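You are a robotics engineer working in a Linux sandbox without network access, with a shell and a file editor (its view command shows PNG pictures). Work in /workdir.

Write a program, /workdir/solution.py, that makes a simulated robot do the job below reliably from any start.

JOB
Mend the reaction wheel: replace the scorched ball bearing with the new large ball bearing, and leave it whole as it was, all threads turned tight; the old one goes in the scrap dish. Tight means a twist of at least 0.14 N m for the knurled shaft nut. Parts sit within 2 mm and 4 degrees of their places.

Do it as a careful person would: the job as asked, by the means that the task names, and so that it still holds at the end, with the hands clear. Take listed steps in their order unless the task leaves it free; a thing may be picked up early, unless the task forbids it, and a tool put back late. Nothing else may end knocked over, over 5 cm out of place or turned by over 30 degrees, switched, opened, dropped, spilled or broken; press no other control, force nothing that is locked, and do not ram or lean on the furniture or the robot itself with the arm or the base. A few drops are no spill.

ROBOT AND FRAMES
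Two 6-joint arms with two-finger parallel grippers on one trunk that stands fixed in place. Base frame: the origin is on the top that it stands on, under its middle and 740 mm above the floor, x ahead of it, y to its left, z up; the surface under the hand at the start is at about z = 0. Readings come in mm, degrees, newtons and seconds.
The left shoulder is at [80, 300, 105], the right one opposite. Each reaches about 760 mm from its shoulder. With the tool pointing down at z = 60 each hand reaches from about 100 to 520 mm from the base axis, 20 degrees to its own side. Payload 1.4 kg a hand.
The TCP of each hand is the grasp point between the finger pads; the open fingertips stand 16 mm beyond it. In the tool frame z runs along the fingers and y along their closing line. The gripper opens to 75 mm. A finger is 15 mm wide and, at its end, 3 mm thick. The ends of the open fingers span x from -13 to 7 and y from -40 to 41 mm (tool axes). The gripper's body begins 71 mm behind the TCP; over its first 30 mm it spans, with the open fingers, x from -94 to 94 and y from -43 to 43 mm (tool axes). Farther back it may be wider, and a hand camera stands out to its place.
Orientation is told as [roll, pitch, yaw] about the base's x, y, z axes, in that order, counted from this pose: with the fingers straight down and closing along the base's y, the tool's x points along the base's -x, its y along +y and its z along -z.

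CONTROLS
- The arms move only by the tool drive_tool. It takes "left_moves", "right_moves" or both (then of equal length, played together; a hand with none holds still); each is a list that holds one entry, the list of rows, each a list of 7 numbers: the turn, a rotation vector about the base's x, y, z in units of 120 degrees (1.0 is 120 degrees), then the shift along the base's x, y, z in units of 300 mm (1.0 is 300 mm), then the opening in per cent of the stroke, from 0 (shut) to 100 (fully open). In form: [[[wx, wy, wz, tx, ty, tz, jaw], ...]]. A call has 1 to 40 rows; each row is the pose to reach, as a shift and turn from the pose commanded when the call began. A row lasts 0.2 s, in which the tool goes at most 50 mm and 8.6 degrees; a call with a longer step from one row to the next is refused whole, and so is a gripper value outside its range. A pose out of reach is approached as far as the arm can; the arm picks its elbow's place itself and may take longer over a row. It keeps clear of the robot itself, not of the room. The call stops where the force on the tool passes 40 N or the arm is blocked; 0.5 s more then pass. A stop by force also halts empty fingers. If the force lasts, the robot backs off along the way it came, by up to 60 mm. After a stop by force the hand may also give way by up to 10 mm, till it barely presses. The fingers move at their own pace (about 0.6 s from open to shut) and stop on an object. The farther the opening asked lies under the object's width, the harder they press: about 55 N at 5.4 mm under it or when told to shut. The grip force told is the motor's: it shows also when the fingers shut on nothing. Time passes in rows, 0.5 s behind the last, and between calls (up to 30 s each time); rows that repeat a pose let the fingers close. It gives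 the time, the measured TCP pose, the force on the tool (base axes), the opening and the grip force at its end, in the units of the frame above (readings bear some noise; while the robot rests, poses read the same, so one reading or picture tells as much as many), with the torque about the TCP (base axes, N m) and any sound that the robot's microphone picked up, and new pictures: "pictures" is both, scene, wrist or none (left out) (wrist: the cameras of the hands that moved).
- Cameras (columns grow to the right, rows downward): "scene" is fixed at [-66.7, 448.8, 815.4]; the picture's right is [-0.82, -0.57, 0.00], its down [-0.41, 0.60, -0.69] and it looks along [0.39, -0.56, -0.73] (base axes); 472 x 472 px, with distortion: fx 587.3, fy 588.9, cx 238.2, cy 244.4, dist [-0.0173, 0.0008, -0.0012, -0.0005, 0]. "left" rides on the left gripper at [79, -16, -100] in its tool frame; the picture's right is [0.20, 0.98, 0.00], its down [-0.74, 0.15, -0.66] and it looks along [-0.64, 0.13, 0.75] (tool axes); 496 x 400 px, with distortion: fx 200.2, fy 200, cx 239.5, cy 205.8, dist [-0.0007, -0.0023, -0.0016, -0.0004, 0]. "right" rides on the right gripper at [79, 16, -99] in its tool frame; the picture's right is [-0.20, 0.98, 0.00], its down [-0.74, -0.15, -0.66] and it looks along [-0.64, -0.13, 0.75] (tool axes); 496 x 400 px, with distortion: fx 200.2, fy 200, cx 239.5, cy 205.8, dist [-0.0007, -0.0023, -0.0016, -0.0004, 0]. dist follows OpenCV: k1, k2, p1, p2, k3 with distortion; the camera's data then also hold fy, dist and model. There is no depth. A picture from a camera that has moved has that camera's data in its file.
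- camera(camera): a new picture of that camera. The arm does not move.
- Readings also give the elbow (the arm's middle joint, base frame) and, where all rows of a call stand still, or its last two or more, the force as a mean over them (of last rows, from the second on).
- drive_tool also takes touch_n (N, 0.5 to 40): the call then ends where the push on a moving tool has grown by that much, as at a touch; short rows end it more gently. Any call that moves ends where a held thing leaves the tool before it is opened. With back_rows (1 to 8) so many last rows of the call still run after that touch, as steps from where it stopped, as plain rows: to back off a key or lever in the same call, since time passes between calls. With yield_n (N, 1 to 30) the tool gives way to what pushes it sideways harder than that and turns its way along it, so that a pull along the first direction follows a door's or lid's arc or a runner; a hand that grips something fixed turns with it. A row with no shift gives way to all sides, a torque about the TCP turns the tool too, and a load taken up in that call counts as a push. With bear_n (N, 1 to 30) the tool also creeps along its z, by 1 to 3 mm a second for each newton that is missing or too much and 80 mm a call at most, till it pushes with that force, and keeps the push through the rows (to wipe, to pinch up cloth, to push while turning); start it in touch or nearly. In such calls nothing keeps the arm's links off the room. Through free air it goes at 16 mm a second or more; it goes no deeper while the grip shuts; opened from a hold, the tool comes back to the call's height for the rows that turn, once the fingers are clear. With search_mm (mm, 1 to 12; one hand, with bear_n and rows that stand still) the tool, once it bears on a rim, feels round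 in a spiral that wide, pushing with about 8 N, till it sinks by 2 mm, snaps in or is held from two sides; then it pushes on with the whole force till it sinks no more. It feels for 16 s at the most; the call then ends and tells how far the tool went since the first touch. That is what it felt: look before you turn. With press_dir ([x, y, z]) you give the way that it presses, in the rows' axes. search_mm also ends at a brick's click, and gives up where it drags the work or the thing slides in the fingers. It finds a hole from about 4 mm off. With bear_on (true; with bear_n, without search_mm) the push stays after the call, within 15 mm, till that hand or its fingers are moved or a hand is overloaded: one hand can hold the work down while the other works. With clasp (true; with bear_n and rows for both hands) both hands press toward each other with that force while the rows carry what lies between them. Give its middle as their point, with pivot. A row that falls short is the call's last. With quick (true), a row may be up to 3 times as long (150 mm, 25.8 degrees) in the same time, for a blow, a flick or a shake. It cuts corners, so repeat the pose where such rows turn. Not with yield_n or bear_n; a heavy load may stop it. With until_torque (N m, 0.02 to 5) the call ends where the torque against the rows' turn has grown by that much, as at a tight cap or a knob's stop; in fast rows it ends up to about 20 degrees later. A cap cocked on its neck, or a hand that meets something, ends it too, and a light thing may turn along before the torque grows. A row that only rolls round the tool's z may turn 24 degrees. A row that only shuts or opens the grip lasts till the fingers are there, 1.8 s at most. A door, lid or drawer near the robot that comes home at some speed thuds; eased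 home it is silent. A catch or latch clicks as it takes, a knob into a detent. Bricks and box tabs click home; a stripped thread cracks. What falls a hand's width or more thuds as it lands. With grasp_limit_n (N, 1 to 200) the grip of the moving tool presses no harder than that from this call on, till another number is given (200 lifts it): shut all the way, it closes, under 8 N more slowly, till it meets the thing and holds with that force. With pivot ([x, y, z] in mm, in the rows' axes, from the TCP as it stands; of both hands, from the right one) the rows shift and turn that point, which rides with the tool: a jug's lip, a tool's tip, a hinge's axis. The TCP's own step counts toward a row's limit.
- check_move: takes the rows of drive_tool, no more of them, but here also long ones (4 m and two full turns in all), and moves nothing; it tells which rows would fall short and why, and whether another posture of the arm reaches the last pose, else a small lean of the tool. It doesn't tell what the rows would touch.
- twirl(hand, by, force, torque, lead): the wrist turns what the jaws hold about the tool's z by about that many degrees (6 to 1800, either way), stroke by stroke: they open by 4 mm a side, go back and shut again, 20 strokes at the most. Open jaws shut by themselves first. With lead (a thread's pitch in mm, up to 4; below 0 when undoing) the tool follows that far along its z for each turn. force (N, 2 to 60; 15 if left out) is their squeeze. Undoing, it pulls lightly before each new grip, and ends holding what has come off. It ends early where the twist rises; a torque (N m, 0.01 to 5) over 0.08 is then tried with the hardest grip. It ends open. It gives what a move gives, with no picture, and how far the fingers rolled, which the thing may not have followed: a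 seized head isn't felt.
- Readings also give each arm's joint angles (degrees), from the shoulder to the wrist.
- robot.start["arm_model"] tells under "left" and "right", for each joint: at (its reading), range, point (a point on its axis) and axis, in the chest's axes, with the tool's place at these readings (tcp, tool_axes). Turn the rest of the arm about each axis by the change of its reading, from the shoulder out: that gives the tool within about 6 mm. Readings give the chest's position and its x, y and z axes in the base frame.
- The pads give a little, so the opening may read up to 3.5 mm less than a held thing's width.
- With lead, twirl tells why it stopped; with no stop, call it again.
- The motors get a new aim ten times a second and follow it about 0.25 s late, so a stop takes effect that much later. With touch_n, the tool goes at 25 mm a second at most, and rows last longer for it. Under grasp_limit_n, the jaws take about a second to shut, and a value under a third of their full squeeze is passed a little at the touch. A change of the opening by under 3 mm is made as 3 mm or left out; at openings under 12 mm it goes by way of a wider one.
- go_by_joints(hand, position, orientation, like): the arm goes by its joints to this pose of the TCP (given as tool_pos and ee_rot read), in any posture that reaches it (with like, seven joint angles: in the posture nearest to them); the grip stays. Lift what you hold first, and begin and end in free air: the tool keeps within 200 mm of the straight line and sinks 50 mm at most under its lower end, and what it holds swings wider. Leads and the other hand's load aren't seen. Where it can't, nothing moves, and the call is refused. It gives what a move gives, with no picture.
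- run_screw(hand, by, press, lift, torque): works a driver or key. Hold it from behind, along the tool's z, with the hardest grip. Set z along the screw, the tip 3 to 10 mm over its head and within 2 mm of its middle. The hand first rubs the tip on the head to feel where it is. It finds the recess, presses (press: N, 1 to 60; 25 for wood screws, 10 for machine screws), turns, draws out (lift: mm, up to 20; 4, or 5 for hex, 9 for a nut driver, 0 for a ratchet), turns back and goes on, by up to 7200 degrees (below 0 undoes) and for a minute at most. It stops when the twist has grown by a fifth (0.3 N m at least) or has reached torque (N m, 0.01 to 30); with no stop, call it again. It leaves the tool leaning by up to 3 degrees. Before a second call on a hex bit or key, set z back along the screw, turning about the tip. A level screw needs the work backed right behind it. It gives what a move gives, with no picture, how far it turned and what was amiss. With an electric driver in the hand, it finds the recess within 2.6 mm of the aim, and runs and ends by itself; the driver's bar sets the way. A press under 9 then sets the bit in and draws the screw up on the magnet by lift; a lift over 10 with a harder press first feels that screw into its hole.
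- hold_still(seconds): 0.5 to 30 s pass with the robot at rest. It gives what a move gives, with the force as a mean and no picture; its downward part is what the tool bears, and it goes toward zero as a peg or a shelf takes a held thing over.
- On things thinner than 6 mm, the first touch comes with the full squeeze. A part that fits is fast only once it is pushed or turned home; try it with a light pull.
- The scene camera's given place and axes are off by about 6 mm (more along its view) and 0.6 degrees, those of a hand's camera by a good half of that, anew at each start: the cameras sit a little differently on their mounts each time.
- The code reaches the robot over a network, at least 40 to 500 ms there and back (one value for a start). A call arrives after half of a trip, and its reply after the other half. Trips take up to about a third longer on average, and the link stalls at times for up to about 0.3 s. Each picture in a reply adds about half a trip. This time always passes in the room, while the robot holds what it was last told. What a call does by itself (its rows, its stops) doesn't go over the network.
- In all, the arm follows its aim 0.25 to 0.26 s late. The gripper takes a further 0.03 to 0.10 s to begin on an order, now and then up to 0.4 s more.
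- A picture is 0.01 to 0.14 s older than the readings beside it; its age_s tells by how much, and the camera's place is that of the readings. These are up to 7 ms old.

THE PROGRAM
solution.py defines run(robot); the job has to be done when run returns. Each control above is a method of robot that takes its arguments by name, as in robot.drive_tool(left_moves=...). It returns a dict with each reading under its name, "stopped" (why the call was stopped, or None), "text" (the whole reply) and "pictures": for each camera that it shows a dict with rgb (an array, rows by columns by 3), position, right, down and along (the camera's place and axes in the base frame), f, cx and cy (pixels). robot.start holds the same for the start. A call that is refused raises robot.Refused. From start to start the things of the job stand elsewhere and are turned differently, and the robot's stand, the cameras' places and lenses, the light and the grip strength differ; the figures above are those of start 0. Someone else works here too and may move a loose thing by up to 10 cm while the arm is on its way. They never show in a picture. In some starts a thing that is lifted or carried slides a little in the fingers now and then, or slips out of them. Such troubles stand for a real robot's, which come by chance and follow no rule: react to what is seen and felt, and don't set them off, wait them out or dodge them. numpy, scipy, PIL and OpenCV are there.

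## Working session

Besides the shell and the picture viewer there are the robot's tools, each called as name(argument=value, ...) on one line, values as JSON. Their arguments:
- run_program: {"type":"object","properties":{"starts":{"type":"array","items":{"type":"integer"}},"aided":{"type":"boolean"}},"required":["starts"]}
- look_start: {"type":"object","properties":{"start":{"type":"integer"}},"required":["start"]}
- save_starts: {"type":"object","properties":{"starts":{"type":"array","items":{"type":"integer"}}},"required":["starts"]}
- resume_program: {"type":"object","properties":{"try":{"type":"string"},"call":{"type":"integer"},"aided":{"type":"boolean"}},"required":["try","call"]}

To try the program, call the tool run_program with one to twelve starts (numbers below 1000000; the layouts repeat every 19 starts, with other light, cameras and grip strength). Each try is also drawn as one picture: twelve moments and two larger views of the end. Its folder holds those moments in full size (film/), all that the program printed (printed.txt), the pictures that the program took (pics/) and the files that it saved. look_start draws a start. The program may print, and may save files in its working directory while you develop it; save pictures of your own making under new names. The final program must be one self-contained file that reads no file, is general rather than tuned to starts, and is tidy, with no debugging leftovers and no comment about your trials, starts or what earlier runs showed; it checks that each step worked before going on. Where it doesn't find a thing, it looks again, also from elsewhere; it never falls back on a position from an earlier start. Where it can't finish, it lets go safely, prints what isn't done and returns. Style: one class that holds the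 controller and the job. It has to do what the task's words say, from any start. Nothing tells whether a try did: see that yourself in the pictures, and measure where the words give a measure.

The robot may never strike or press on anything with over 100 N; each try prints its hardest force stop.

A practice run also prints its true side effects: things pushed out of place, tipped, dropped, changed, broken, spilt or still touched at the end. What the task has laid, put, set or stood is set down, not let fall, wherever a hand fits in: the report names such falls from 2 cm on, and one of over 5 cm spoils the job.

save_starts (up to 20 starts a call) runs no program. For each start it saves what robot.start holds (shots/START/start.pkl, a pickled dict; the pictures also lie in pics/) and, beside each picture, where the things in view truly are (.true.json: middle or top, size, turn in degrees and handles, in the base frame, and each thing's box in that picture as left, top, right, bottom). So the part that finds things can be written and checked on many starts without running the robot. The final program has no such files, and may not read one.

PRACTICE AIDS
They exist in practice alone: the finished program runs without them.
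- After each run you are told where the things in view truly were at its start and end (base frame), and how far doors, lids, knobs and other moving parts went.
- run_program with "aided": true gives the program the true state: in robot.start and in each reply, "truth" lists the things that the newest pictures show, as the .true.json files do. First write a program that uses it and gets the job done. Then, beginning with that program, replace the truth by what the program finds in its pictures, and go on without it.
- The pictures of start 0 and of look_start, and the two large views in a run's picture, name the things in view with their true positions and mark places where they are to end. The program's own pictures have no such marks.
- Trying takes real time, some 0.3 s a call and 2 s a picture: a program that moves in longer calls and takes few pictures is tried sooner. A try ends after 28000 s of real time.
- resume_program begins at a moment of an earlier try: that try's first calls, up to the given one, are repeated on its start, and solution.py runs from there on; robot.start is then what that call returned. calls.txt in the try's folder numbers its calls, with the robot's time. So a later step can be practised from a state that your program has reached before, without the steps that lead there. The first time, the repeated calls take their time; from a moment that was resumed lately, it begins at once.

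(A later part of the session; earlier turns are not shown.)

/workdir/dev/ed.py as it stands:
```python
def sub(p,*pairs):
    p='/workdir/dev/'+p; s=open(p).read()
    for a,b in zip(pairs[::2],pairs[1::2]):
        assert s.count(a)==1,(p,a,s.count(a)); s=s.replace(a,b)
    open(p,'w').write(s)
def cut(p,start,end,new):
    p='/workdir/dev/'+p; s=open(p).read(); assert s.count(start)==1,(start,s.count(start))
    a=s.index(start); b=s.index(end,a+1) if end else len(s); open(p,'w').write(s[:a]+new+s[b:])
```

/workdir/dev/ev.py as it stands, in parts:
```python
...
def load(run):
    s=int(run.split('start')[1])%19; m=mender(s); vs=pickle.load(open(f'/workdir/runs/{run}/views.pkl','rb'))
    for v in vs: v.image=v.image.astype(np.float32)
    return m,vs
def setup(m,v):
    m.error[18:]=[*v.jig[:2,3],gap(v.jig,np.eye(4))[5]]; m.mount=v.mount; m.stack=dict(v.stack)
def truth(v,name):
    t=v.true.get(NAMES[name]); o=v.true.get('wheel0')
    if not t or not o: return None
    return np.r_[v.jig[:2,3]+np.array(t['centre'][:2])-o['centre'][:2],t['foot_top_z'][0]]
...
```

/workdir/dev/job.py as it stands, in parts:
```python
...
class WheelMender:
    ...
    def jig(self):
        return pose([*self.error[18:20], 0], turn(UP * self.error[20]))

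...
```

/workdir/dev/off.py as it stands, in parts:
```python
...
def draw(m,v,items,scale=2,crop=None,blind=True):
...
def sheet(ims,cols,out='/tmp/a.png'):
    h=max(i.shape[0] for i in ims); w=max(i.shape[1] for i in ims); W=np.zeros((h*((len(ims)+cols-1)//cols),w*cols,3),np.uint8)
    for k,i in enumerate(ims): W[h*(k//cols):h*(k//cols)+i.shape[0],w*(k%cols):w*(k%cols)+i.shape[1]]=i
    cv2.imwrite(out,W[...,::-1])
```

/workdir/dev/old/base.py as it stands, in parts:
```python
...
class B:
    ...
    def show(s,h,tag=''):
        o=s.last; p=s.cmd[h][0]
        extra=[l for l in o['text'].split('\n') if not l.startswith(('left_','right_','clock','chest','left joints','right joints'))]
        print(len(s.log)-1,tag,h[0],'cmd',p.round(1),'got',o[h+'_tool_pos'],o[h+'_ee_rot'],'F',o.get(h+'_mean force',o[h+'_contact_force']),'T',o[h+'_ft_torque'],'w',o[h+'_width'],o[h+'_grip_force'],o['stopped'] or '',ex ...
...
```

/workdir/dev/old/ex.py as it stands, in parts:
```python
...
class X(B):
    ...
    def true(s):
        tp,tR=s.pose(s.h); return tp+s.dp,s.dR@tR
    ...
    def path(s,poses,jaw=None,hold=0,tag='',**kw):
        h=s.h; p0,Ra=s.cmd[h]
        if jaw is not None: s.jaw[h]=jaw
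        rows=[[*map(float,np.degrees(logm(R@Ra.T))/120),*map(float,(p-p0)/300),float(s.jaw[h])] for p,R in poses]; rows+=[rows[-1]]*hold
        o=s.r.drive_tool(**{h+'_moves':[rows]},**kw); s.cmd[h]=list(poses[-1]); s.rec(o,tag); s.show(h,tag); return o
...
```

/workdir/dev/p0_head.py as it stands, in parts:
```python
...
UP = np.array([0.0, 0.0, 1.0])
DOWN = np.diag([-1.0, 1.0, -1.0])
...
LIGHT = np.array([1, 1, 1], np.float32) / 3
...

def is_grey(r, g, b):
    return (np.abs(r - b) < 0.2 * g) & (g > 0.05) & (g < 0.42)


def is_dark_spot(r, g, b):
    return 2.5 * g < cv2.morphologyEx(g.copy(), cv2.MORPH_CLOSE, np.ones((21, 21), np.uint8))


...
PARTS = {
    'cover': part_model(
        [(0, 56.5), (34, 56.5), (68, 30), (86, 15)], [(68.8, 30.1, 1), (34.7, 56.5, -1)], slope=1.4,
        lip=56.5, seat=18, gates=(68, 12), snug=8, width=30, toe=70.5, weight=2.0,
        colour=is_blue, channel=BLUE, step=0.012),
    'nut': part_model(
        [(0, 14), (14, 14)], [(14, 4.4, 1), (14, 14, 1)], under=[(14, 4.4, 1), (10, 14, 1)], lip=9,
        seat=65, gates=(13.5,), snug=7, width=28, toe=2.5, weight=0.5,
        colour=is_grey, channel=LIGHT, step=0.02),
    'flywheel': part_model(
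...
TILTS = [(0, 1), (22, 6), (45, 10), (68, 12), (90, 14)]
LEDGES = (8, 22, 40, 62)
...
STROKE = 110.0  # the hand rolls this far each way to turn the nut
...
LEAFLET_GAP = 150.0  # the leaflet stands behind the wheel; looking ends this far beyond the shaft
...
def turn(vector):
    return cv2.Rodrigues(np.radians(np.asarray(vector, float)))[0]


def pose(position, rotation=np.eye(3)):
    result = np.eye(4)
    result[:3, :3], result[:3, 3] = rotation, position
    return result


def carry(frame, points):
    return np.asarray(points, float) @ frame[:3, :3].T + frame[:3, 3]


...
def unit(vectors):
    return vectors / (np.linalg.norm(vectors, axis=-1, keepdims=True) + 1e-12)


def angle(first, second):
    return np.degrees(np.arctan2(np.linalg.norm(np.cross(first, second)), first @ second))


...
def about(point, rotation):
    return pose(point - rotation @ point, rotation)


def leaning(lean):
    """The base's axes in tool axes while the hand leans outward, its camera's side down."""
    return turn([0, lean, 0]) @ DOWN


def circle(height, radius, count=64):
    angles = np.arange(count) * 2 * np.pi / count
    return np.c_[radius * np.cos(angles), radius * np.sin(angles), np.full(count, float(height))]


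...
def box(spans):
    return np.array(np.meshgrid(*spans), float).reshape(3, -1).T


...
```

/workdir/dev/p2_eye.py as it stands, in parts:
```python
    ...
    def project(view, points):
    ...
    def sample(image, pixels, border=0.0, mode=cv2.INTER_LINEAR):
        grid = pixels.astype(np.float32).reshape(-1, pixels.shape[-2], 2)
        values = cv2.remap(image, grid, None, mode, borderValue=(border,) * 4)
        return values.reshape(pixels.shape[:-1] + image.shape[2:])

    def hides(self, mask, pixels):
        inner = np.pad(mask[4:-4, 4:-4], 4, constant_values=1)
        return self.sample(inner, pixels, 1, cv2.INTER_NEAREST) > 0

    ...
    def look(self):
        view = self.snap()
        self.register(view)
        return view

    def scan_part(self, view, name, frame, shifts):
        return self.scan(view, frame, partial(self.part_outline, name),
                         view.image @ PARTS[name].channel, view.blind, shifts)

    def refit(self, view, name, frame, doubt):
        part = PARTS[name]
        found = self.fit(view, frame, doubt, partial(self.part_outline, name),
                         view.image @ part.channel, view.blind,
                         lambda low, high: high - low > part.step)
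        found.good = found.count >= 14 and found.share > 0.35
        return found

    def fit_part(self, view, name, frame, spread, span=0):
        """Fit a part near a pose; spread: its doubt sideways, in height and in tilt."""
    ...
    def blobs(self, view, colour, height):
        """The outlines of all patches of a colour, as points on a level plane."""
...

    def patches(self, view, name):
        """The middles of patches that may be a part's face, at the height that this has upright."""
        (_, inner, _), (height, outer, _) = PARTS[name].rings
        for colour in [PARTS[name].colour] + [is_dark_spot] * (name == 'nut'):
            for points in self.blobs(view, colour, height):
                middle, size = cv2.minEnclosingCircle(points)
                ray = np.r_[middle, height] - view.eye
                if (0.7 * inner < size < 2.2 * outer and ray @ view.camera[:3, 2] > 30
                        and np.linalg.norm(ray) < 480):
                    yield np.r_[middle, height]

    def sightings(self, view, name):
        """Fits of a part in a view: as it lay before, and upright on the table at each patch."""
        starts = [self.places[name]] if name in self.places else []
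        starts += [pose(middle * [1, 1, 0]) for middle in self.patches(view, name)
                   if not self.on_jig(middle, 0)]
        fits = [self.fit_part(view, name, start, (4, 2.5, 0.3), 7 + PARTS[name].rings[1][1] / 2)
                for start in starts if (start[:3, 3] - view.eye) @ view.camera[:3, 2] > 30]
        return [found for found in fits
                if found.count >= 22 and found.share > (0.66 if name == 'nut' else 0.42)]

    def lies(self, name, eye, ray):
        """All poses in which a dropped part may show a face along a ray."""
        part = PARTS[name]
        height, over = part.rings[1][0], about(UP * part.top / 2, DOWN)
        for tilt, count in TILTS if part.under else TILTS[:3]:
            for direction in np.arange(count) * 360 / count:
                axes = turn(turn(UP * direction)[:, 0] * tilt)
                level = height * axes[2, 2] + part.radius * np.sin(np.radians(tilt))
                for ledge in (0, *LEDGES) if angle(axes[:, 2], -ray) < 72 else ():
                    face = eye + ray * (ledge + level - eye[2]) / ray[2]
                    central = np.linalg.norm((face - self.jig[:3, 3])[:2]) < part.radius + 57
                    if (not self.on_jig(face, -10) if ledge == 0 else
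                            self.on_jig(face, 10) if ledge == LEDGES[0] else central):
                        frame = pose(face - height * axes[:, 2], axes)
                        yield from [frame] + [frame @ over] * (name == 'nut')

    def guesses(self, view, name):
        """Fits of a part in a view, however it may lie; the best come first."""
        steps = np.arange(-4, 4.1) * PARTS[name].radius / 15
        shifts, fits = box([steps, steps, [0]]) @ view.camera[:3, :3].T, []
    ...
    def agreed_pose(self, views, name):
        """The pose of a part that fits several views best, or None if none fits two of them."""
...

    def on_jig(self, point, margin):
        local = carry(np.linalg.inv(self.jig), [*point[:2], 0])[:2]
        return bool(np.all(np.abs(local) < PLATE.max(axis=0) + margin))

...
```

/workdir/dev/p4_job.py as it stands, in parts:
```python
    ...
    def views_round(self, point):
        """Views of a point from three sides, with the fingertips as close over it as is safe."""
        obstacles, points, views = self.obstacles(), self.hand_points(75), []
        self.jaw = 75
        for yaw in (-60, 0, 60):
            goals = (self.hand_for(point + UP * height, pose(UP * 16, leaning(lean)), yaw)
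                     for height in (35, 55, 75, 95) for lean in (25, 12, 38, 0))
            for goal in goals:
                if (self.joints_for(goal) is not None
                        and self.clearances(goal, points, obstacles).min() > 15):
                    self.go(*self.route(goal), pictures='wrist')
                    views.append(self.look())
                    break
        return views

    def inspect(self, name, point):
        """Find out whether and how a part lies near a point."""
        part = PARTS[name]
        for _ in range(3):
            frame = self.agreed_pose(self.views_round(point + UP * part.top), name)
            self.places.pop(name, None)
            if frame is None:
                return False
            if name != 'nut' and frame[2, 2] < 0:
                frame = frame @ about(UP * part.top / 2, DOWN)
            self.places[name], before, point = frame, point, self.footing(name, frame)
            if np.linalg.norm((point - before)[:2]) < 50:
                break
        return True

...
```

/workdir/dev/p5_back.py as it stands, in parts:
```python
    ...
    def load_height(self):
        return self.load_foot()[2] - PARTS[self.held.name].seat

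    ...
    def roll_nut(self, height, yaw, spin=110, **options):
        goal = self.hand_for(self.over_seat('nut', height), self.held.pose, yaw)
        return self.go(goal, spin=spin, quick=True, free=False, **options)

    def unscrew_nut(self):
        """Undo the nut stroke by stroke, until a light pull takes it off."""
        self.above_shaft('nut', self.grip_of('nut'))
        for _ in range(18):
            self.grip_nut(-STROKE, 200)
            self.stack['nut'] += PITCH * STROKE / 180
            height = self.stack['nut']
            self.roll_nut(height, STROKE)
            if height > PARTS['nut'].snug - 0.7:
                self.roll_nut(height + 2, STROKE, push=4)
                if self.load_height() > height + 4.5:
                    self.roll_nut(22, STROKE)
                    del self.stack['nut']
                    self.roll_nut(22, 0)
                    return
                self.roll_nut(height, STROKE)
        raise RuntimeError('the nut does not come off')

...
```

```bash
cd /workdir/runs; grep -v "reg True\|  fit" 021_start3/log.txt | sed -n '/^ 4[0-9] /,/^## inspect/p' | cut -c1-200 | tail -42; grep "TRUTH" 021_start3/log.txt | cut -c1-250 | uniq
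```

```text
     nut height 3.46 guess 3.78
 42 jaw 0 -> 26.6 56.9 moved [-0.5 1.6 0.1 0.3 0.2 0.1]
 43 t96 go [0.2 -1.6 88.5] miss [0.4 -1.4 0.7 -0.2 -0.3 -0.2] F [2.6 0.4 1.9] Tz -0.08 w 26.6 
 44 t100 go [0.9 0.4 88.2] miss [-0.1 -0.6 0.5 -0.1 -0.2 -0.1] F [-0.4 -1.1 0.6] Tz 0.05 w 43.6 {'jaw': 44}
     nut height 4.4 guess 4.23
 45 jaw 0 -> 26.6 56.7 moved [-0.2 0.2 0.5 -0.2 -0.2 -0.4]
 46 t106 go [0.4 -0.5 88.9] miss [0.3 -0.7 0.6 -0.0 -0.1 0.1] F [3.0 -2.1 0.7] Tz -0.07 w 26.6 
 47 t110 go [0.9 0.4 89.2] miss [-0.5 0.1 -0.4 0.1 0.0 0.2] F [0.9 -1.1 0.2] Tz -0.01 w 43.6 {'jaw': 44}
     nut height 4.92 guess 5.17
 48 jaw 0 -> 26.3 57.0 moved [-0.2 0.7 -0.4 0.2 0.0 -0.0]
 49 t114 go [-0.7 -2.1 90.1] miss [-0.0 -0.6 0.4 0.2 -0.1 -0.3] F [2.5 -0.9 2.1] Tz -0.03 w 26.3 
 50 t118 go [0.9 0.4 89.7] miss [0.1 -0.5 -0.4 -0.2 0.1 -0.0] F [1.4 -0.6 0.6] Tz 0.03 w 44.3 {'jaw': 44}
     nut height 5.77 guess 5.69
 51 jaw 0 -> 26.6 57.0 moved [0.2 0.3 -0.0 -0.2 -0.2 0.1]
 52 t123 go [0.2 -1.6 90.8] miss [0.3 -1.4 0.5 -0.1 -0.0 -0.5] F [4.0 -0.4 0.8] Tz -0.05 w 26.6 
 53 t124 go [0.2 -1.6 92.8] miss [0.4 -1.1 2.3 -0.0 -0.1 -0.4] F [-0.3 2.4 -6.0] Tz 0.01 w 26.6 {'push': 4}
 54 t125 go [0.2 -1.6 90.8] miss [0.3 -0.8 0.6 -0.1 -0.2 -0.1] F [0.0 2.1 -0.1] Tz 0.03 w 26.6 
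 55 t129 go [0.9 0.4 90.5] miss [-0.7 -0.3 -0.4 0.3 0.2 0.1] F [0.2 -2.2 0.3] Tz 0.03 w 43.9 {'jaw': 44}
     nut height 6.35 guess 6.53
 56 jaw 0 -> 26.6 57.5 moved [-0.4 0.9 -0.5 0.1 0.0 -0.0]
 57 t134 go [0.2 -2.0 91.1] miss [0.8 -1.2 0.6 -0.1 -0.2 -0.2] F [1.1 0.1 -0.7] Tz -0.04 w 26.6 
 58 t135 go [0.2 -2.0 93.1] miss [-0.7 0.7 -2.1 0.4 0.2 -0.0] F [0.1 0.3 -1.4] Tz 0.02 w 26.6 {'push': 4}
 59 t136 go [0.2 -2.0 91.1] miss [-0.4 1.4 -2.6 0.5 0.3 -0.0] F [1.4 0.0 6.1] Tz 0.00 w 26.6 
 60 t140 go [0.9 0.4 91.1] miss [0.3 -0.1 0.2 -0.1 0.0 -0.2] F [1.4 -1.6 -0.4] Tz 0.00 w 43.6 {'jaw': 44}
     nut height None guess 7.11
 61 jaw 0 -> 7.2 57.1 moved [0.1 0.7 -0.3 0.1 0.1 -0.4]
Trying again, as the nut could not be gripped.
== recover: checkpoint 61 t=141 bias [0.04 -0.00 0.05 -0.08 -0.07 -0.02] lag [0.37 0.67 0.47 0.21 0.34 0.55] err [-0.5 0.8 -1.4 -1.1 0.4 1.2] jig [283.0 80.6 0.4] {'dish': '[49 -290]', 'new bearing': 
   TRUTH large bal [10 -139] z0 tilt0 | wheel cov [-1 168] z0 tilt0 | scrap dis [50 -290] z0 tilt0 | flywheel [0 -1] z25 tilt3 | small bal [0 0] z54 tilt9 | knurled s [-41 -140] z0 tilt180
 62 jaw 42 -> 42.1 0.1 moved [-0.0 -0.0 0.0 0.0 0.0 -0.1]
 63 t144 go [0.6 1.0 140.0] miss [-1.1 -1.2 1.4 0.2 0.2 -0.0] F [-1.0 1.3 -0.8] Tz -0.01 w 42.1 
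 64 t150 go [-1.7 1.7 155.3] miss [-0.3 -0.8 0.3 -0.2 -0.1 0.3] F [0.8 -1.0 1.0] Tz 0.00 w 42.1 
     nut height None guess 2.00
     nut height None guess 6.00
     shaft height nut None
== recovered: checkpoint 64 t=150 bias [0.09 -0.05 0.07 -0.14 -0.06 0.17] lag [0.34 0.70 0.48 0.25 0.34 0.65] err [-0.4 0.8 -1.4 -1.1 0.5 1.2] jig [283.0 80.7 0.5] {'dish': '[49 -290]', 'new bearing':
   TRUTH large bal [10 -139] z0 tilt0 | wheel cov [-1 168] z0 tilt0 | scrap dis [50 -290] z0 tilt0 | flywheel [0 -1] z25 tilt3 | small bal [0 0] z54 tilt9 | knurled s [-41 -140] z0 tilt180
 65 t154 go [1.7 6.5 83.5] miss [0.6 -0.6 0.2 -0.2 0.2 -0.0] F [0.0 -0.8 1.0] Tz 0.02 w 74.9 
     reg False 
 66 t158 go [-4.8 4.8 83.5] miss [0.2 0.9 1.3 -0.1 -0.5 -0.3] F [0.3 0.5 2.0] Tz 0.00 w 74.9 
 67 t163 go [-7.0 -1.9 83.5] miss [1.3 -0.0 -0.4 0.3 -0.1 -0.1] F [-0.3 0.4 0.4] Tz -0.02 w 74.9 
## inspect nut 64-67 at [-1 -1] est - true [-41 -140 7] tilt 180
   TRUTH large bal [10 -139] z0 tilt0 | wheel cov [0 0] z18 tilt0 | scrap dis [50 -290] z0 tilt0
   TRUTH large bal [10 -139] z0 tilt0 | wheel cov [-1 168] z0 tilt0 | scrap dis [50 -290] z0 tilt0 | flywheel [0 0] z27 tilt0 | small bal [0 0] z54 tilt0 | knurled s [0 0] z65 tilt0
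   TRUTH large bal [10 -139] z0 tilt0 | wheel cov [-1 168] z0 tilt0 | scrap dis [50 -290] z0 tilt0 | flywheel [0 -1] z25 tilt3 | small bal [0 0] z54 tilt9 | knurled s [-41 -140] z0 tilt180
   TRUTH large bal [10 -139] z0 tilt0 | wheel cov [-1 168] z0 tilt0 | scrap dis [50 -290] z0 tilt0 | flywheel [0 -1] z25 tilt3 | small bal [0 0] z54 tilt9 | knurled s [-119 22] z0 tilt180
   TRUTH large bal [10 -139] z0 tilt0 | wheel cov [-1 168] z0 tilt0 | scrap dis [50 -290] z0 tilt0 | flywheel [0 -1] z25 tilt3 | small bal [0 0] z54 tilt9 | knurled s [-123 -15] z0 tilt0
   TRUTH large bal [10 -139] z0 tilt0 | wheel cov [-1 168] z0 tilt0 | scrap dis [50 -290] z0 tilt0 | flywheel [0 -1] z25 tilt3 | small bal [0 0] z54 tilt9 | knurled s [-121 20] z0 tilt0
   TRUTH large bal [10 -139] z0 tilt0 | wheel cov [-1 168] z0 tilt0 | scrap dis [50 -290] z0 tilt0 | flywheel [0 -1] z25 tilt3 | small bal [0 0] z54 tilt9 | knurled s [-225 -36] z0 tilt169
```

```bash
cd /workdir/runs; python3 - <<'E'
import glob,re
for f in sorted(glob.glob('0*/log.txt')):
    L=[l for l in open(f) if ' go [' in l]; out=[]
    for a,b,c in zip(L,L[1:],L[2:]):
        if "{'push': 4}" in b:
            g=lambda l:[float(x) for x in re.findall(r'-?\d+\.\d+',l)]
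            A,B,C=g(a),g(b),g(c); out.append('%s%.1f(F%.0f)'%('FREE' if C[2]>B[2] else '',(B[2]-B[5])-(A[2]-A[5]),B[11]))
    print(f[:12],' '.join(out))
E
```

```text
019_start10/ 0.8(F-11) FREE9.4(F-3)
019_start13/ 0.6(F-12) FREE9.1(F-0)
019_start14/ 0.4(F-8) FREE5.1(F-1)
019_start15/ 0.3(F-8) FREE9.1(F-2)
019_start16/ 0.4(F-8) FREE7.0(F-0)
019_start17/ -0.1(F-7) FREE5.7(F-3)
019_start18/ 0.3(F-8) FREE5.9(F-1)
019_start5/l 0.7(F-9) FREE8.4(F-1)
019_start6/l 0.3(F-4) FREE6.8(F-1)
019_start7/l 1.0(F-7) FREE6.8(F-2)
019_start9/l 0.2(F-10) 0.5(F-8) FREE7.5(F-3)
021_start0/l 1.3(F-8) FREE10.6(F-1) FREE7.4(F-1) FREE8.8(F-1)
021_start14/ 0.4(F-11) FREE8.9(F-2) FREE7.8(F-1)
021_start3/l 0.2(F-6) 4.7(F-1)
```

```bash
cd /workdir/dev; python3 - <<'E'
from ed import *
sub('p5_back.py','''                self.roll_nut(height + 2, STROKE, push=4)
                if self.load_height() > height + 4.5:
                    self.roll_nut(22, STROKE)
                    del self.stack['nut']
''','''                before = self.load_height()
                self.roll_nut(height + 2, STROKE, push=6)
                if self.load_height() > before + 3.2:
                    del self.stack['nut']
                    self.roll_nut(22, STROKE)
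''')
E
cat > /tmp/t1.py <<'E'
import sys; sys.path.insert(0,'/workdir/dev')
from ev import *
m,vs=load('021_start3'); ims=[]
for v in vs:
    if v.n in(55,60,64,65,66,67):
        setup(m,v); ims.append(draw(m,v,[],3,(v.jig[:3,3]+UP*55,190),False))
for v in vs:
    if v.n in(157,158,159): setup(m,v); ims.append(cv2.resize(draw(m,v,[],1,None,False),(380,306)))
sheet(ims,3)
E
python3 /tmp/t1.py
```

```text
(no output)
```

View /tmp/a.png

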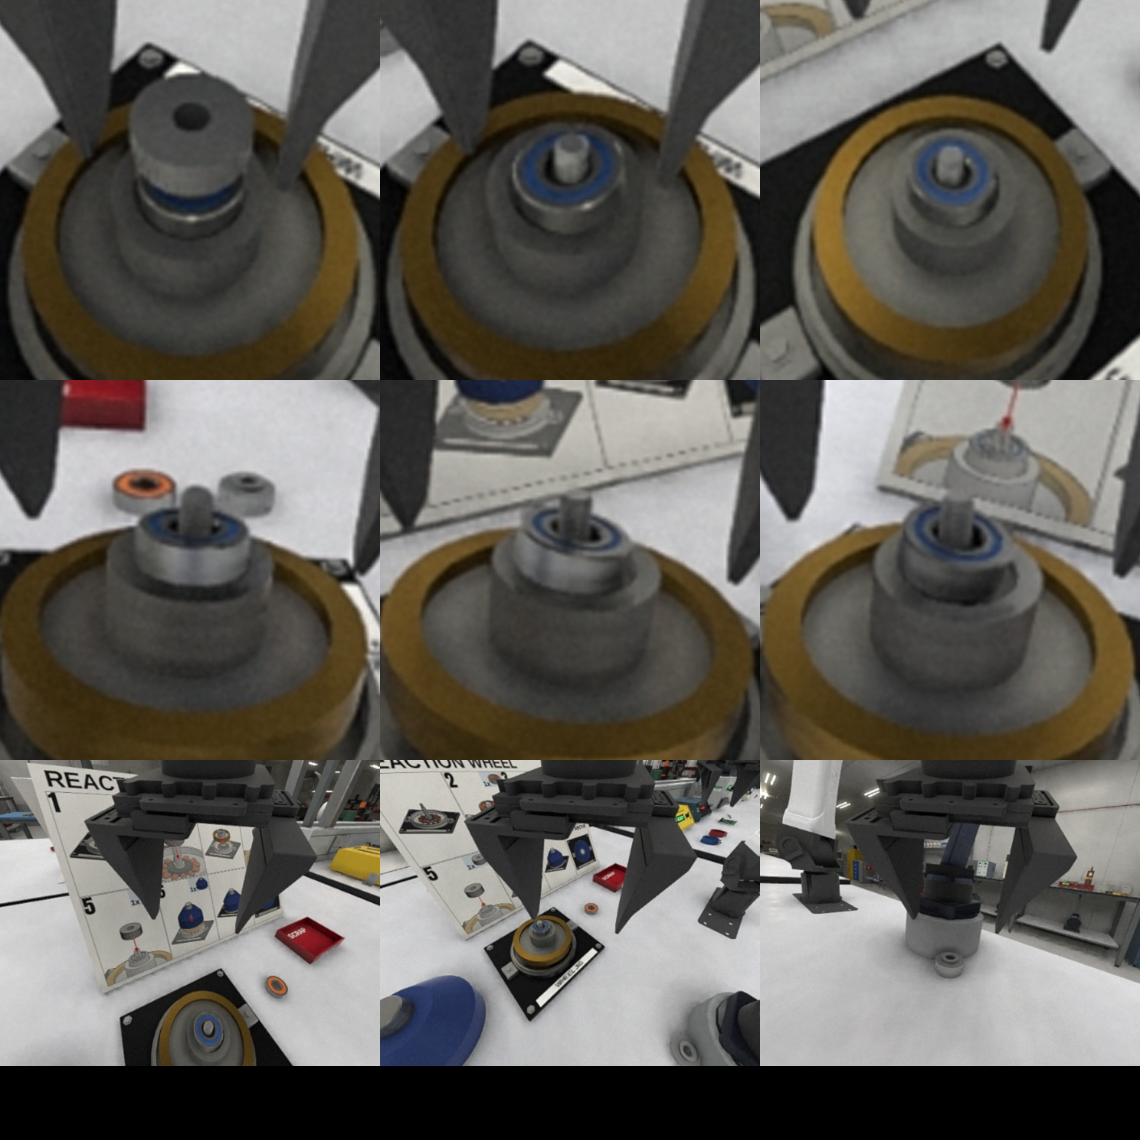

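```bash
cd /workdir/dev; cat > /tmp/t3.py <<'E'
import sys,time; sys.path.insert(0,'/workdir/dev')
from ev import *
def feats(m,v,T):
    e=carry(np.linalg.inv(T),v.eye); z=14 if e[2]>7 else 0
    def ringv(r,zz=z): 
        P=circle(zz,r,24); u=m.project(v,carry(T,P)); return m.sample(v.image,u[None])[0],m.hides(v.blind,u[None])[0],P
    hole=np.mean(ringv(2)[0]@LIGHT); f,h,P=ringv(6.7); fl=f@LIGHT
    near=(unit(P*[1,1,0])@unit(e*[1,1,0]))>0.6
    prof=np.array([(ringv(r)[0]@LIGHT) for r in np.arange(8.5,12.6,0.5)])
    cres=np.median(prof.min(0)[near]/fl[near])
    f2=np.vstack([ringv(r)[0] for r in(6.5,9,11.5)]); tint=np.ptp(f2.mean(0))/f2.mean()
    return dict(hole=hole/fl.mean(),rough=fl.std()/fl.mean(),r2=(f2@LIGHT).std()/f2.mean(),tint=tint,face=fl.mean(),cres=cres,ang=angle(e-UP*z,UP*(1 if z else -1)))
rows=[]
for run in sys.argv[1:]:
    m,vs=load(run)
    for v in vs:
        setup(m,v); t=v.true.get('knurled shaft nut')
        if not t or v.held or v.width<70 or v.n<55: continue
        p=truth(v,'nut'); p[2]=t['centre'][2]; seen=[]
        for f in m.guesses(v,'nut'):
            c=carry(f.pose,UP*7); ok=np.linalg.norm(c-p)<15
            if any(np.linalg.norm(c-s)<15 for s in seen): continue
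            seen.append(c)
            rows.append(dict(run=run,n=v.n,ok=ok,tt=t['tilt'],et=angle(f.pose[:3,2],UP),d=np.linalg.norm(c-v.eye),count=f.count,share=f.share,at=np.round(c-v.jig[:3,3]),**feats(m,v,f.pose)))
pickle.dump(rows,open('/tmp/rows.pkl','wb'))
for ok in(True,False):
  for r in rows:
    if r['ok']==ok: print(r['run'][-3:],r['n'],'T' if ok else 'F','%3.0f %3.0f d%3.0f c%d %.2f'%(r['tt'],r['et'],r['d'],r['count'],r['share']),' '.join('%s %.2f'%(k,r[k]) for k in('hole','rough','r2','tint','face','cres')),'ang %.0f'%r['ang'],'' if ok else r['at'])
E
time python3 /tmp/t3.py 021_start0 021_start3 021_start14 > /tmp/o.txt; grep " T " /tmp/o.txt; grep -c " F " /tmp/o.txt; python3 - <<'E'
import pickle,numpy as np
R=[r for r in pickle.load(open('/tmp/rows.pkl','rb')) if not r['ok']]
for k in('count','share','hole','rough','r2','tint','face'): print(k,np.percentile([r[k] for r in R],[0,5,25,50,75,95,100]).round(2))
E
```

```text
rt0 75 T   0   0 d166 c54 0.93 hole 0.08 rough 0.06 r2 0.05 tint 0.05 face 0.21 cres 0.96 ang 50 
rt0 76 T   0   1 d166 c57 0.98 hole 0.10 rough 0.04 r2 0.05 tint 0.01 face 0.19 cres 0.97 ang 39 
rt0 77 T   0   2 d161 c39 0.67 hole 0.04 rough 0.04 r2 0.05 tint 0.05 face 0.38 cres 0.97 ang 48 
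rt0 161 T   0   1 d216 c51 0.88 hole 0.04 rough 0.05 r2 0.04 tint 0.04 face 0.26 cres 0.91 ang 54 
rt0 162 T   0   1 d199 c53 0.91 hole 0.06 rough 0.03 r2 0.04 tint 0.01 face 0.25 cres 0.97 ang 50 
rt0 163 T   0   0 d148 c43 0.74 hole 0.08 rough 0.05 r2 0.06 tint 0.05 face 0.30 cres 0.95 ang 42 
rt0 164 T   0   0 d162 c54 0.93 hole 0.09 rough 0.05 r2 0.04 tint 0.05 face 0.21 cres 0.97 ang 47 
rt0 165 T   0   2 d162 c53 0.91 hole 0.07 rough 0.05 r2 0.05 tint 0.01 face 0.23 cres 0.96 ang 48 
rt3 65 T 180  10 d290 c31 0.53 hole 0.54 rough 0.38 r2 0.32 tint 0.02 face 0.19 cres 1.13 ang 55 
rt3 68 T 180   8 d350 c47 0.81 hole 0.08 rough 0.12 r2 0.23 tint 0.06 face 0.22 cres 0.45 ang 55 
rt3 69 T 180 177 d175 c43 0.62 hole 0.13 rough 0.12 r2 0.63 tint 0.04 face 0.20 cres 0.33 ang 39 
rt3 70 T 180 178 d167 c35 0.51 hole 0.15 rough 0.07 r2 0.73 tint 0.03 face 0.20 cres 0.28 ang 49 
rt3 71 T 180 178 d165 c39 0.57 hole 0.10 rough 0.07 r2 0.37 tint 0.06 face 0.34 cres 0.22 ang 50 
rt3 102 T   0   0 d178 c55 0.95 hole 0.08 rough 0.03 r2 0.05 tint 0.03 face 0.23 cres 0.96 ang 57 
rt3 103 T   0   1 d179 c57 0.98 hole 0.08 rough 0.05 r2 0.05 tint 0.03 face 0.21 cres 0.94 ang 45 
rt3 104 T   0   1 d163 c44 0.76 hole 0.04 rough 0.03 r2 0.03 tint 0.14 face 0.41 cres 0.96 ang 51 
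rt3 149 T 169  11 d337 c24 0.41 hole 0.32 rough 0.19 r2 0.30 tint 0.03 face 0.18 cres 0.53 ang 54 
rt3 158 T 169 122 d275 c34 0.52 hole 0.24 rough 0.18 r2 0.33 tint 0.07 face 0.27 cres 0.35 ang 31 
rt3 158 T 169   8 d259 c31 0.63 hole 0.23 rough 0.18 r2 0.38 tint 0.06 face 0.28 cres 0.30 ang 35 
rt3 159 T 169 175 d173 c48 0.69 hole 0.10 rough 0.20 r2 0.22 tint 0.05 face 0.17 cres 0.38 ang 65 
rt3 159 T 169  11 d154 c32 0.55 hole 0.26 rough 0.21 r2 0.29 tint 0.05 face 0.15 cres 0.54 ang 50 
rt3 161 T 169 127 d246 c32 0.46 hole 0.13 rough 0.17 r2 0.31 tint 0.06 face 0.27 cres 0.31 ang 33 
rt3 169 T 169 109 d275 c42 0.60 hole 0.23 rough 0.13 r2 0.31 tint 0.07 face 0.24 cres 0.44 ang 38 
rt3 170 T 169   8 d256 c33 0.70 hole 0.17 rough 0.13 r2 0.31 tint 0.06 face 0.23 cres 0.50 ang 38 
rt3 171 T 169  18 d362 c23 0.44 hole 0.52 rough 0.26 r2 0.32 tint 0.03 face 0.18 cres 0.54 ang 48 
rt3 177 T 169 159 d288 c32 0.45 hole 0.16 rough 0.33 r2 0.31 tint 0.06 face 0.21 cres 0.29 ang 58 
rt3 177 T 169  11 d302 c25 0.43 hole 0.71 rough 0.26 r2 0.28 tint 0.04 face 0.22 cres 0.74 ang 47 
rt3 185 T 169 173 d318 c44 0.62 hole 0.11 rough 0.21 r2 0.32 tint 0.06 face 0.25 cres 0.30 ang 65 
rt3 185 T 169  16 d303 c25 0.43 hole 0.33 rough 0.32 r2 0.43 tint 0.05 face 0.21 cres 0.37 ang 47 
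rt3 196 T 169  30 d347 c25 0.48 hole 0.70 rough 0.18 r2 0.23 tint 0.05 face 0.15 cres 0.89 ang 47 
rt3 199 T 169 104 d351 c23 0.44 hole 0.49 rough 0.30 r2 0.34 tint 0.03 face 0.22 cres 1.10 ang 42 
rt3 205 T 169 170 d379 c24 0.52 hole 0.72 rough 0.61 r2 0.72 tint 0.04 face 0.17 cres 0.77 ang 49 
t14 111 T   0   0 d150 c56 0.97 hole 0.09 rough 0.05 r2 0.05 tint 0.04 face 0.22 cres 0.93 ang 46 
t14 112 T   0   1 d159 c55 0.95 hole 0.08 rough 0.07 r2 0.09 tint 0.03 face 0.23 cres 0.91 ang 48 
681
count [20. 22. 25. 28. 30. 37. 47.]
share [0.4  0.41 0.43 0.47 0.5  0.59 0.73]
hole [0.02 0.12 0.32 0.61 0.83 1.02 1.48]
rough [0.02 0.08 0.17 0.29 0.48 0.79 1.35]
r2 [0.03 0.12 0.24 0.38 0.54 0.82 1.22]
tint [0.   0.02 0.06 0.27 0.75 1.45 2.01]
face [0.02 0.08 0.19 0.27 0.38 0.54 0.95]/tmp/t3.py:10: RuntimeWarning: invalid value encountered in divide
  cres=np.median(prof.min(0)[near]/fl[near])

real	5m11.953s
user	5m9.290s
sys	0m0.855s
```

```bash
cd /workdir/dev; python3 - <<'E'
import pickle,numpy as np
R=[r for r in pickle.load(open('/tmp/rows.pkl','rb')) if not r['ok']]
P=[r for r in R if r['hole']<.35 and r['rough']<.25 and r['tint']<.2 and r['face']>.1]
print(len(P))
for r in P: print(r['run'][-3:],r['n'],'%3.0f d%3.0f c%d %.2f'%(r['et'],r['d'],r['count'],r['share']),' '.join('%s %.2f'%(k,r[k]) for k in('hole','rough','r2','tint','face','cres')),r['at'])
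E
cat > /tmp/t1.py <<'E'
import sys; sys.path.insert(0,'/workdir/dev')
from ev import *
m,vs=load('021_start3'); ims=[]
V=[v for v in vs if v.n in(69,70,71)]; setup(m,V[0])
T=m.agreed_pose(V,'nut'); print(T)
for it in([],[(T,'nut')]):
  for v in V: ims.append(draw(m,v,it,8,(carry(T,UP*7),190),False))
sheet(ims,3)
E
python3 /tmp/t1.py
```

```text
2
rt3 128 114 d260 c31 0.55 hole 0.22 rough 0.17 r2 0.55 tint 0.06 face 0.28 cres 0.38 [-225.  -35.   25.]
rt3 161 172 d231 c39 0.58 hole 0.14 rough 0.16 r2 0.33 tint 0.05 face 0.25 cres 0.76 [-224.  -25.   34.]
[[ -1.    -0.     0.02 241.64]
 [ -0.     1.    -0.03 -60.51]
 [ -0.02  -0.03  -1.    16.1 ]
 [  0.     0.     0.     1.  ]]
```

View /tmp/a.png

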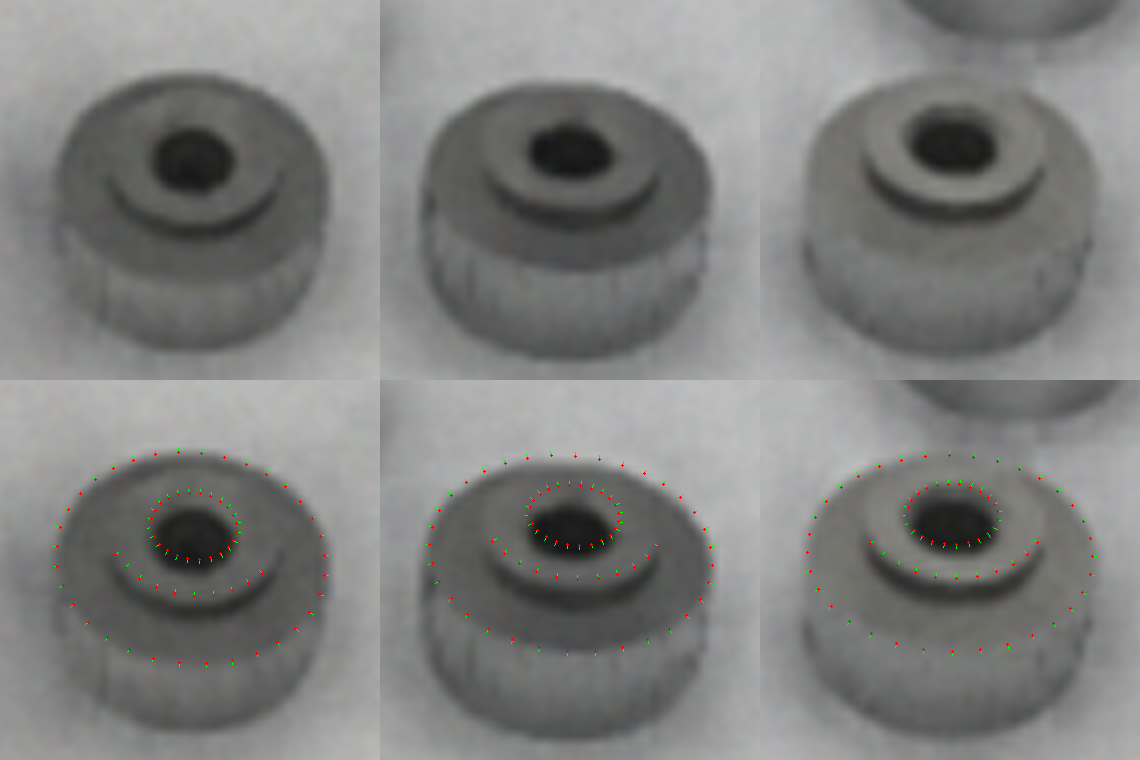

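```bash
cd /workdir/dev; cat > /tmp/t1.py <<'E'
import sys; sys.path.insert(0,'/workdir/dev')
from ev import *
m,vs=load('021_start3'); V=[v for v in vs if v.n in(69,70,71)]; setup(m,V[0])
T=pose([241.64,-60.51,15.5],DOWN); P=PARTS['nut']
for rim in(11,11.5,12,12.5,13):
  row=[]
  for lip in(8.2,8.6,9,9.4):
    for hole in(4.0,4.4):
      P.under=[(14,hole,1),(rim,14,1)]; P.lip=lip
      row.append(sum(m.fit_part(v,'nut',T,(2,2,0.5),3).count for v in V))
  print(rim,row)
E
python3 /tmp/t1.py
```

```text
11 [131, 135, 147, 139, 137, 135, 120, 116]
11.5 [147, 176, 146, 158, 124, 138, 115, 134]
12 [158, 180, 136, 153, 129, 148, 131, 147]
12.5 [141, 170, 126, 144, 126, 147, 105, 120]
13 [119, 138, 118, 124, 116, 112, 100, 113]
```

```bash
cd /workdir/dev; python3 - <<'E'
from ed import *
sub('p0_head.py',"under=[(14, 4.4, 1), (10, 14, 1)], lip=9,","under=[(14, 4.4, 1), (12, 14, 1)], lip=8.1,","colour=is_grey,","colour=is_dark_spot,",
'''def is_grey(r, g, b):
    return (np.abs(r - b) < 0.2 * g) & (g > 0.05) & (g < 0.42)


''','')
cut('p2_eye.py','    def patches(','    def on_jig','''    def patches(self, view, name):
        """The middles of patches that may be a part's face, at the height that this has upright."""
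        (_, inner, _), (height, outer, _) = PARTS[name].rings
        for points in self.blobs(view, PARTS[name].colour, height):
            middle, size = cv2.minEnclosingCircle(points)
            ray = np.r_[middle, height] - view.eye
            if (0.65 * inner < size < 2.4 * (inner if name == 'nut' else outer)
                    and ray @ view.camera[:3, 2] > 30 and np.linalg.norm(ray) < 480):
                yield np.r_[middle, height]

    def colours(self, view, frame, height, radius):
        """The colours round a circle on a part, as far as they show."""
        pixels = self.project(view, carry(frame, circle(height, radius, 24)))[None]
        return self.sample(view.image, pixels)[~self.hides(view.blind, pixels)]

    def looks_like(self, view, name, frame):
        """Whether the face between a part's rings has the looks that it should have."""
        part = PARTS[name]
        (high, inner, _), (low, outer, _) = part.rings
        if part.under and carry(np.linalg.inv(frame), view.eye)[2] < part.top / 2:
            high = low = part.top - high
        if name != 'nut':
            face = self.colours(view, frame, (high + low) / 2, (inner + outer) / 2)
            return len(face) > 8 and part.colour(*face.T).mean() > 0.4
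        hole, face = (self.colours(view, frame, high, radius) for radius in (2, 6.3))
        return (min(len(hole), len(face)) > 12 and hole.mean() < 0.4 * face.mean()
                and face.std() < 0.3 * face.mean())

    def shows_collar(self, view, frame):
        """Whether the nut's face in view has the dark crescent that its collar casts."""
        eye = carry(np.linalg.inv(frame), view.eye)
        rays = unit(circle(0, 1, 24))
        rays = rays[rays @ unit(eye * [1, 1, 0]) > 0.6]
        points = rays * np.arange(6.5, 11.6, 0.5)[:, None, None] + UP * 14 * (eye[2] > 7)
        light = self.sample(view.image @ LIGHT, self.project(view, carry(frame, points)))
        return np.median(light.min(axis=0) / (light[0] + 1e-3)) < 0.72

    def sightings(self, view, name):
        """Fits of a part in a view: as it lay before, and upright on the table at each patch."""
        starts = [self.places[name]] if name in self.places else []
        starts += [pose(middle * [1, 1, 0]) for middle in self.patches(view, name)
                   if not self.on_jig(middle, 0)]
        fits = [self.fit_part(view, name, start, (4, 2.5, 0.3), 7 + PARTS[name].rings[1][1] / 2)
                for start in starts if (start[:3, 3] - view.eye) @ view.camera[:3, 2] > 30]
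        return [found for found in fits if found.count >= 22 and found.share > 0.42
                and self.looks_like(view, name, found.pose)]

    def lies(self, name, eye, ray):
        """All poses in which a dropped part may show a face along a ray."""
        part = PARTS[name]
        height = part.rings[1][0]
        for tilt, count in TILTS if part.under else TILTS[:3]:
            for direction in np.arange(count) * 360 / count:
                axes = turn(turn(UP * direction)[:, 0] * tilt)
                level = height * axes[2, 2] + part.radius * np.sin(np.radians(tilt))
                for ledge in (0, *LEDGES) if angle(axes[:, 2], -ray) < 72 else ():
                    face = eye + ray * (ledge + level - eye[2]) / ray[2]
                    central = np.linalg.norm((face - self.jig[:3, 3])[:2]) < part.radius + 57
                    if (not self.on_jig(face, -10) if ledge == 0 else
                            self.on_jig(face, 10) if ledge == LEDGES[0] else central):
                        yield pose(face - height * axes[:, 2], axes)

    def guesses(self, view, name):
        """Fits of a part in a view, however it may lie; the best come first."""
        steps = np.arange(-4, 4.1) * PARTS[name].radius / 15
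        shifts, fits = box([steps, steps, [0]]) @ view.camera[:3, :3].T, []
        for middle in self.patches(view, name):
            tries = [self.scan_part(view, name, frame, shifts)
                     for frame in self.lies(name, view.eye, middle - view.eye)
                     if frame[0, 3] < self.jig[0, 3] + LEAFLET_GAP]
            for frame, _ in sorted(tries, key=lambda pair: -pair[1])[:4]:
                found = self.fit_part(view, name, frame, (5, 6, 10))
                if name == 'nut' and self.shows_collar(view, found.pose):
                    found = self.fit_part(view, name, turned_over(name, found.pose), (5, 6, 10))
                if found.count >= 20 and found.good and self.looks_like(view, name, found.pose):
                    fits.append(found)
        return sorted(fits, key=lambda found: -found.count)

    def agreed_pose(self, views, name):
        """The pose of a part that fits several views best, or None if none fits two of them."""
        options = []
        for found in (found for view in views for found in self.guesses(view, name)[:6]):
            counts = []
            for view in views * 2:
                found = self.refit(view, name, found.pose, found.doubt + 0.3 * np.eye(6))
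                counts.append(found.count * (found.good
                                             and self.looks_like(view, name, found.pose)))
            if np.count_nonzero(counts[len(views):]) >= 2:
                options.append((sum(counts[len(views):]), found.pose))
        return max(options, key=lambda option: option[0], default=(0, None))[1]

''')
sub('p0_head.py','def leaning(lean):','''def turned_over(name, frame):
    return frame @ about(UP * PARTS[name].top / 2, DOWN)


def leaning(lean):''')
sub('p4_job.py',"frame = frame @ about(UP * part.top / 2, DOWN)","frame = turned_over(name, frame)",
'''        for yaw in (-60, 0, 60):
            goals''','''        for yaw in (-60, 0, 60, 30, -30, 90, -90):
            goals''','''                    views.append(self.look())
                    break
        return views
''','''                    views.append(self.look())
                    break
            if len(views) == 3:
                break
        return views
''')
E
cat > /tmp/t3.py <<'E'
import sys,time; sys.path.insert(0,'/workdir/dev')
from ev import *
for run in sys.argv[1:]:
    m,vs=load(run); t0=time.time(); nv=0
    for v in vs:
        setup(m,v); t=v.true.get('knurled shaft nut')
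        if not t or v.held or v.width<70 or v.n<55 or v.n>190: continue
        p=truth(v,'nut'); p[2]=t['centre'][2]; nv+=1
        g=m.guesses(v,'nut'); u=m.project(v,p); d=np.linalg.norm(p-v.eye)
        vis=10<u[0]<486 and 10<u[1]<390 and not v.blind[int(u[1]),int(u[0])] and d<480 and (p-v.eye)@v.camera[:3,2]>30
        if g or vis: print(run[-3:],v.n,t['tilt'],'d%.0f'%d,[(f.count,round(angle(f.pose[:3,2],UP)),round(np.linalg.norm(carry(f.pose,UP*7)-p))) for f in g[:5]])
    print((time.time()-t0)/nv)
E
time python3 /tmp/t3.py 021_start0 021_start3 021_start14
```

```text
rt0 75 0 d167 [(54, 0, 2), (54, 1, 2), (54, 0, 2), (33, 99, 11)]
rt0 76 0 d169 [(57, 1, 3), (57, 1, 3), (37, 76, 9), (36, 76, 9)]
rt0 77 0 d164 [(39, 2, 4), (38, 2, 5), (38, 3, 5), (30, 98, 10)]
rt0 161 0 d219 [(50, 1, 3), (50, 1, 3), (49, 1, 3), (42, 110, 14)]
rt0 162 0 d200 [(53, 1, 2), (52, 1, 2), (33, 4, 5), (33, 98, 12), (33, 98, 12)]
rt0 163 0 d149 [(43, 0, 2), (43, 1, 2), (34, 88, 11), (33, 88, 11)]
rt0 164 0 d165 [(54, 0, 3), (53, 0, 3), (32, 93, 11), (32, 94, 11)]
rt0 165 0 d163 [(53, 1, 3), (53, 2, 3), (53, 2, 3), (33, 93, 12)]
0.551688551902771
rt3 65 180 d302 []
rt3 66 180 d259 []
rt3 67 180 d176 [(29, 1, 40)]
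rt3 68 180 d348 []
rt3 69 180 d174 [(66, 179, 2), (66, 180, 2), (66, 180, 2), (66, 180, 2), (66, 180, 2)]
rt3 70 180 d167 [(66, 179, 1), (66, 179, 1), (66, 179, 2), (66, 179, 2), (66, 179, 2)]
rt3 71 180 d168 [(51, 178, 4), (51, 178, 4), (50, 178, 3), (50, 178, 3), (50, 178, 4)]
rt3 102 0 d180 [(55, 0, 2), (55, 0, 2), (55, 0, 1), (54, 0, 1)]
rt3 103 0 d181 [(57, 1, 3), (57, 1, 3), (36, 88, 10), (35, 89, 10)]
rt3 104 0 d167 [(44, 1, 4), (44, 1, 4), (44, 1, 4), (44, 1, 4)]
rt3 125 169 d317 [(36, 169, 8)]
rt3 128 169 d273 [(32, 168, 23), (24, 106, 30), (23, 106, 29)]
rt3 141 169 d187 [(33, 1, 246)]
rt3 149 169 d343 [(37, 173, 4)]
rt3 158 169 d273 [(36, 176, 9), (34, 123, 15), (32, 114, 27), (25, 107, 27), (21, 65, 230)]
rt3 159 169 d160 []
rt3 161 169 d257 [(35, 168, 29), (27, 128, 13), (26, 17, 25), (25, 13, 24)]
rt3 162 169 d304 [(25, 126, 174)]
rt3 163 169 d291 [(27, 120, 180)]
rt3 169 169 d280 [(47, 177, 7), (46, 177, 6), (35, 104, 21), (34, 104, 20)]
rt3 170 169 d270 [(43, 176, 9), (40, 174, 14), (36, 109, 22), (36, 114, 20)]
rt3 171 169 d371 [(36, 174, 4)]
rt3 177 169 d299 [(45, 175, 16), (36, 95, 27), (33, 97, 26)]
rt3 185 169 d313 [(47, 179, 5), (31, 169, 5), (24, 109, 12)]
rt3 189 169 d266 [(32, 1, 253), (31, 1, 253)]
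0.8444618758033303
t14 111 0 d151 [(56, 0, 4), (55, 0, 4), (33, 91, 12), (31, 91, 12)]
t14 112 0 d161 [(55, 1, 3), (54, 1, 3), (35, 96, 12), (34, 96, 12)]
0.7055299282073975
real	1m4.881s
user	1m2.505s
sys	0m0.921s
```

```bash
cd /workdir/dev; cat > /tmp/t1.py <<'E'
import sys; sys.path.insert(0,'/workdir/dev')
from ev import *
m,vs=load('021_start3'); ims=[];ims2=[]
for v in vs:
    if v.n in(65,66,68,159,141):
        setup(m,v); t=v.true['knurled shaft nut']; p=truth(v,'nut'); p[2]=t['centre'][2]
        if v.n==141: p=truth(v,'new bearing')
        im=draw(m,v,[],6,(p,110),False); ims.append(im)
        mask=is_dark_spot(*np.moveaxis(cv2.GaussianBlur(v.image,(0,0),.6),-1,0)); w=copy.copy(v); w.image=np.repeat(mask[...,None].astype(np.float32),3,2); ims2.append(draw(m,w,[],6,(p,110),False))
        for pts in m.blobs(v,is_dark_spot,14):
            c,s=cv2.minEnclosingCircle(pts)
            if np.linalg.norm(c-p[:2])<25:
                print(v.n,np.round(c-p[:2]),round(s,1))
                mid=np.r_[c,14]
                tries=[m.scan_part(v,'nut',T,box([np.arange(-4,4.1)]*2+[[0]])@v.camera[:3,:3].T) for T in m.lies('nut',v.eye,mid-v.eye)]
                for T,sc in sorted(tries,key=lambda x:-x[1])[:4]:
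                    f=m.fit_part(v,'nut',T,(5,6,10)); col=m.shows_collar(v,f.pose); g=m.fit_part(v,'nut',turned_over('nut',f.pose),(5,6,10))
                    print('   ',round(angle(T[:3,2],UP)),round(sc,3),f.count,round(angle(f.pose[:3,2],UP)),col,g.count,round(angle(g.pose[:3,2],UP)),m.looks_like(v,'nut',g.pose))
sheet(ims+ims2,5)
E
python3 /tmp/t1.py
```

```text
65 [-0. 13.] 21.2
    22 0.16 31 10 False 28 155 False
    0 0.156 27 2 False 25 175 False
    22 0.154 28 9 False 28 156 False
    45 0.146 22 52 False 23 133 False
66 [-2. 13.] 20.8
    22 0.156 27 22 True 33 157 False
    90 0.155 28 95 True 27 86 False
    90 0.148 28 96 False 29 84 False
    22 0.146 31 21 True 34 157 False
68 [-1.  7.] 17.9
    0 0.199 47 8 True 51 178 True
    90 0.17 46 101 False 25 65 False
    22 0.169 45 9 True 52 178 True
    22 0.167 44 10 True 52 178 True
141 [ 8. -5.] 4.9
    22 0.087 20 11 False 29 170 False
    22 0.076 20 13 False 29 168 False
    90 0.069 14 77 False 18 118 False
    22 0.066 15 26 False 15 155 False
141 [-2.  4.] 6.5
    22 0.127 28 17 False 31 167 False
    90 0.126 30 98 False 36 82 False
    0 0.122 33 1 False 30 179 False
    22 0.121 27 17 False 32 166 False
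141 [ 5. 11.] 9.6
    22 0.087 20 15 False 26 169 False
    45 0.079 16 48 False 19 140 False
    68 0.074 16 60 False 17 129 False
    90 0.073 20 91 False 22 86 False
141 [-10.  -3.] 9.5
    22 0.085 22 20 False 21 168 False
    45 0.082 15 35 True 19 143 False
    90 0.075 26 90 False 23 85 False
    90 0.073 24 93 True 19 93 False
141 [-11.  14.] 3.9
    68 0.1 27 79 False 27 99 False
    45 0.098 27 79 False 27 98 False
    45 0.096 13 58 False 26 99 False
    68 0.09 27 80 False 28 99 False
141 [-12.  17.] 9.7
    90 0.065 22 96 False 23 92 False
    22 0.065 22 25 True 37 149 False
    45 0.064 10 82 True 19 81 False
    90 0.064 24 93 False 17 94 False
159 [-14. -13.] 5.4
    68 0.052 23 105 True 30 75 False
    45 0.051 29 13 True 28 166 False
    68 0.049 17 89 False 28 78 False
    45 0.048 27 16 True 27 166 False
159 [-6. -3.] 4.2
    0 0.098 31 11 True 26 167 False
    22 0.075 30 12 True 27 166 False
    22 0.072 30 11 True 25 166 False
    22 0.072 34 11 True 25 167 False
159 [1. 5.] 2.6
    45 0.063 15 44 True 25 147 False
    45 0.059 15 45 False 23 144 False
    45 0.059 22 46 True 29 147 False
    90 0.058 19 91 True 23 93 False
```

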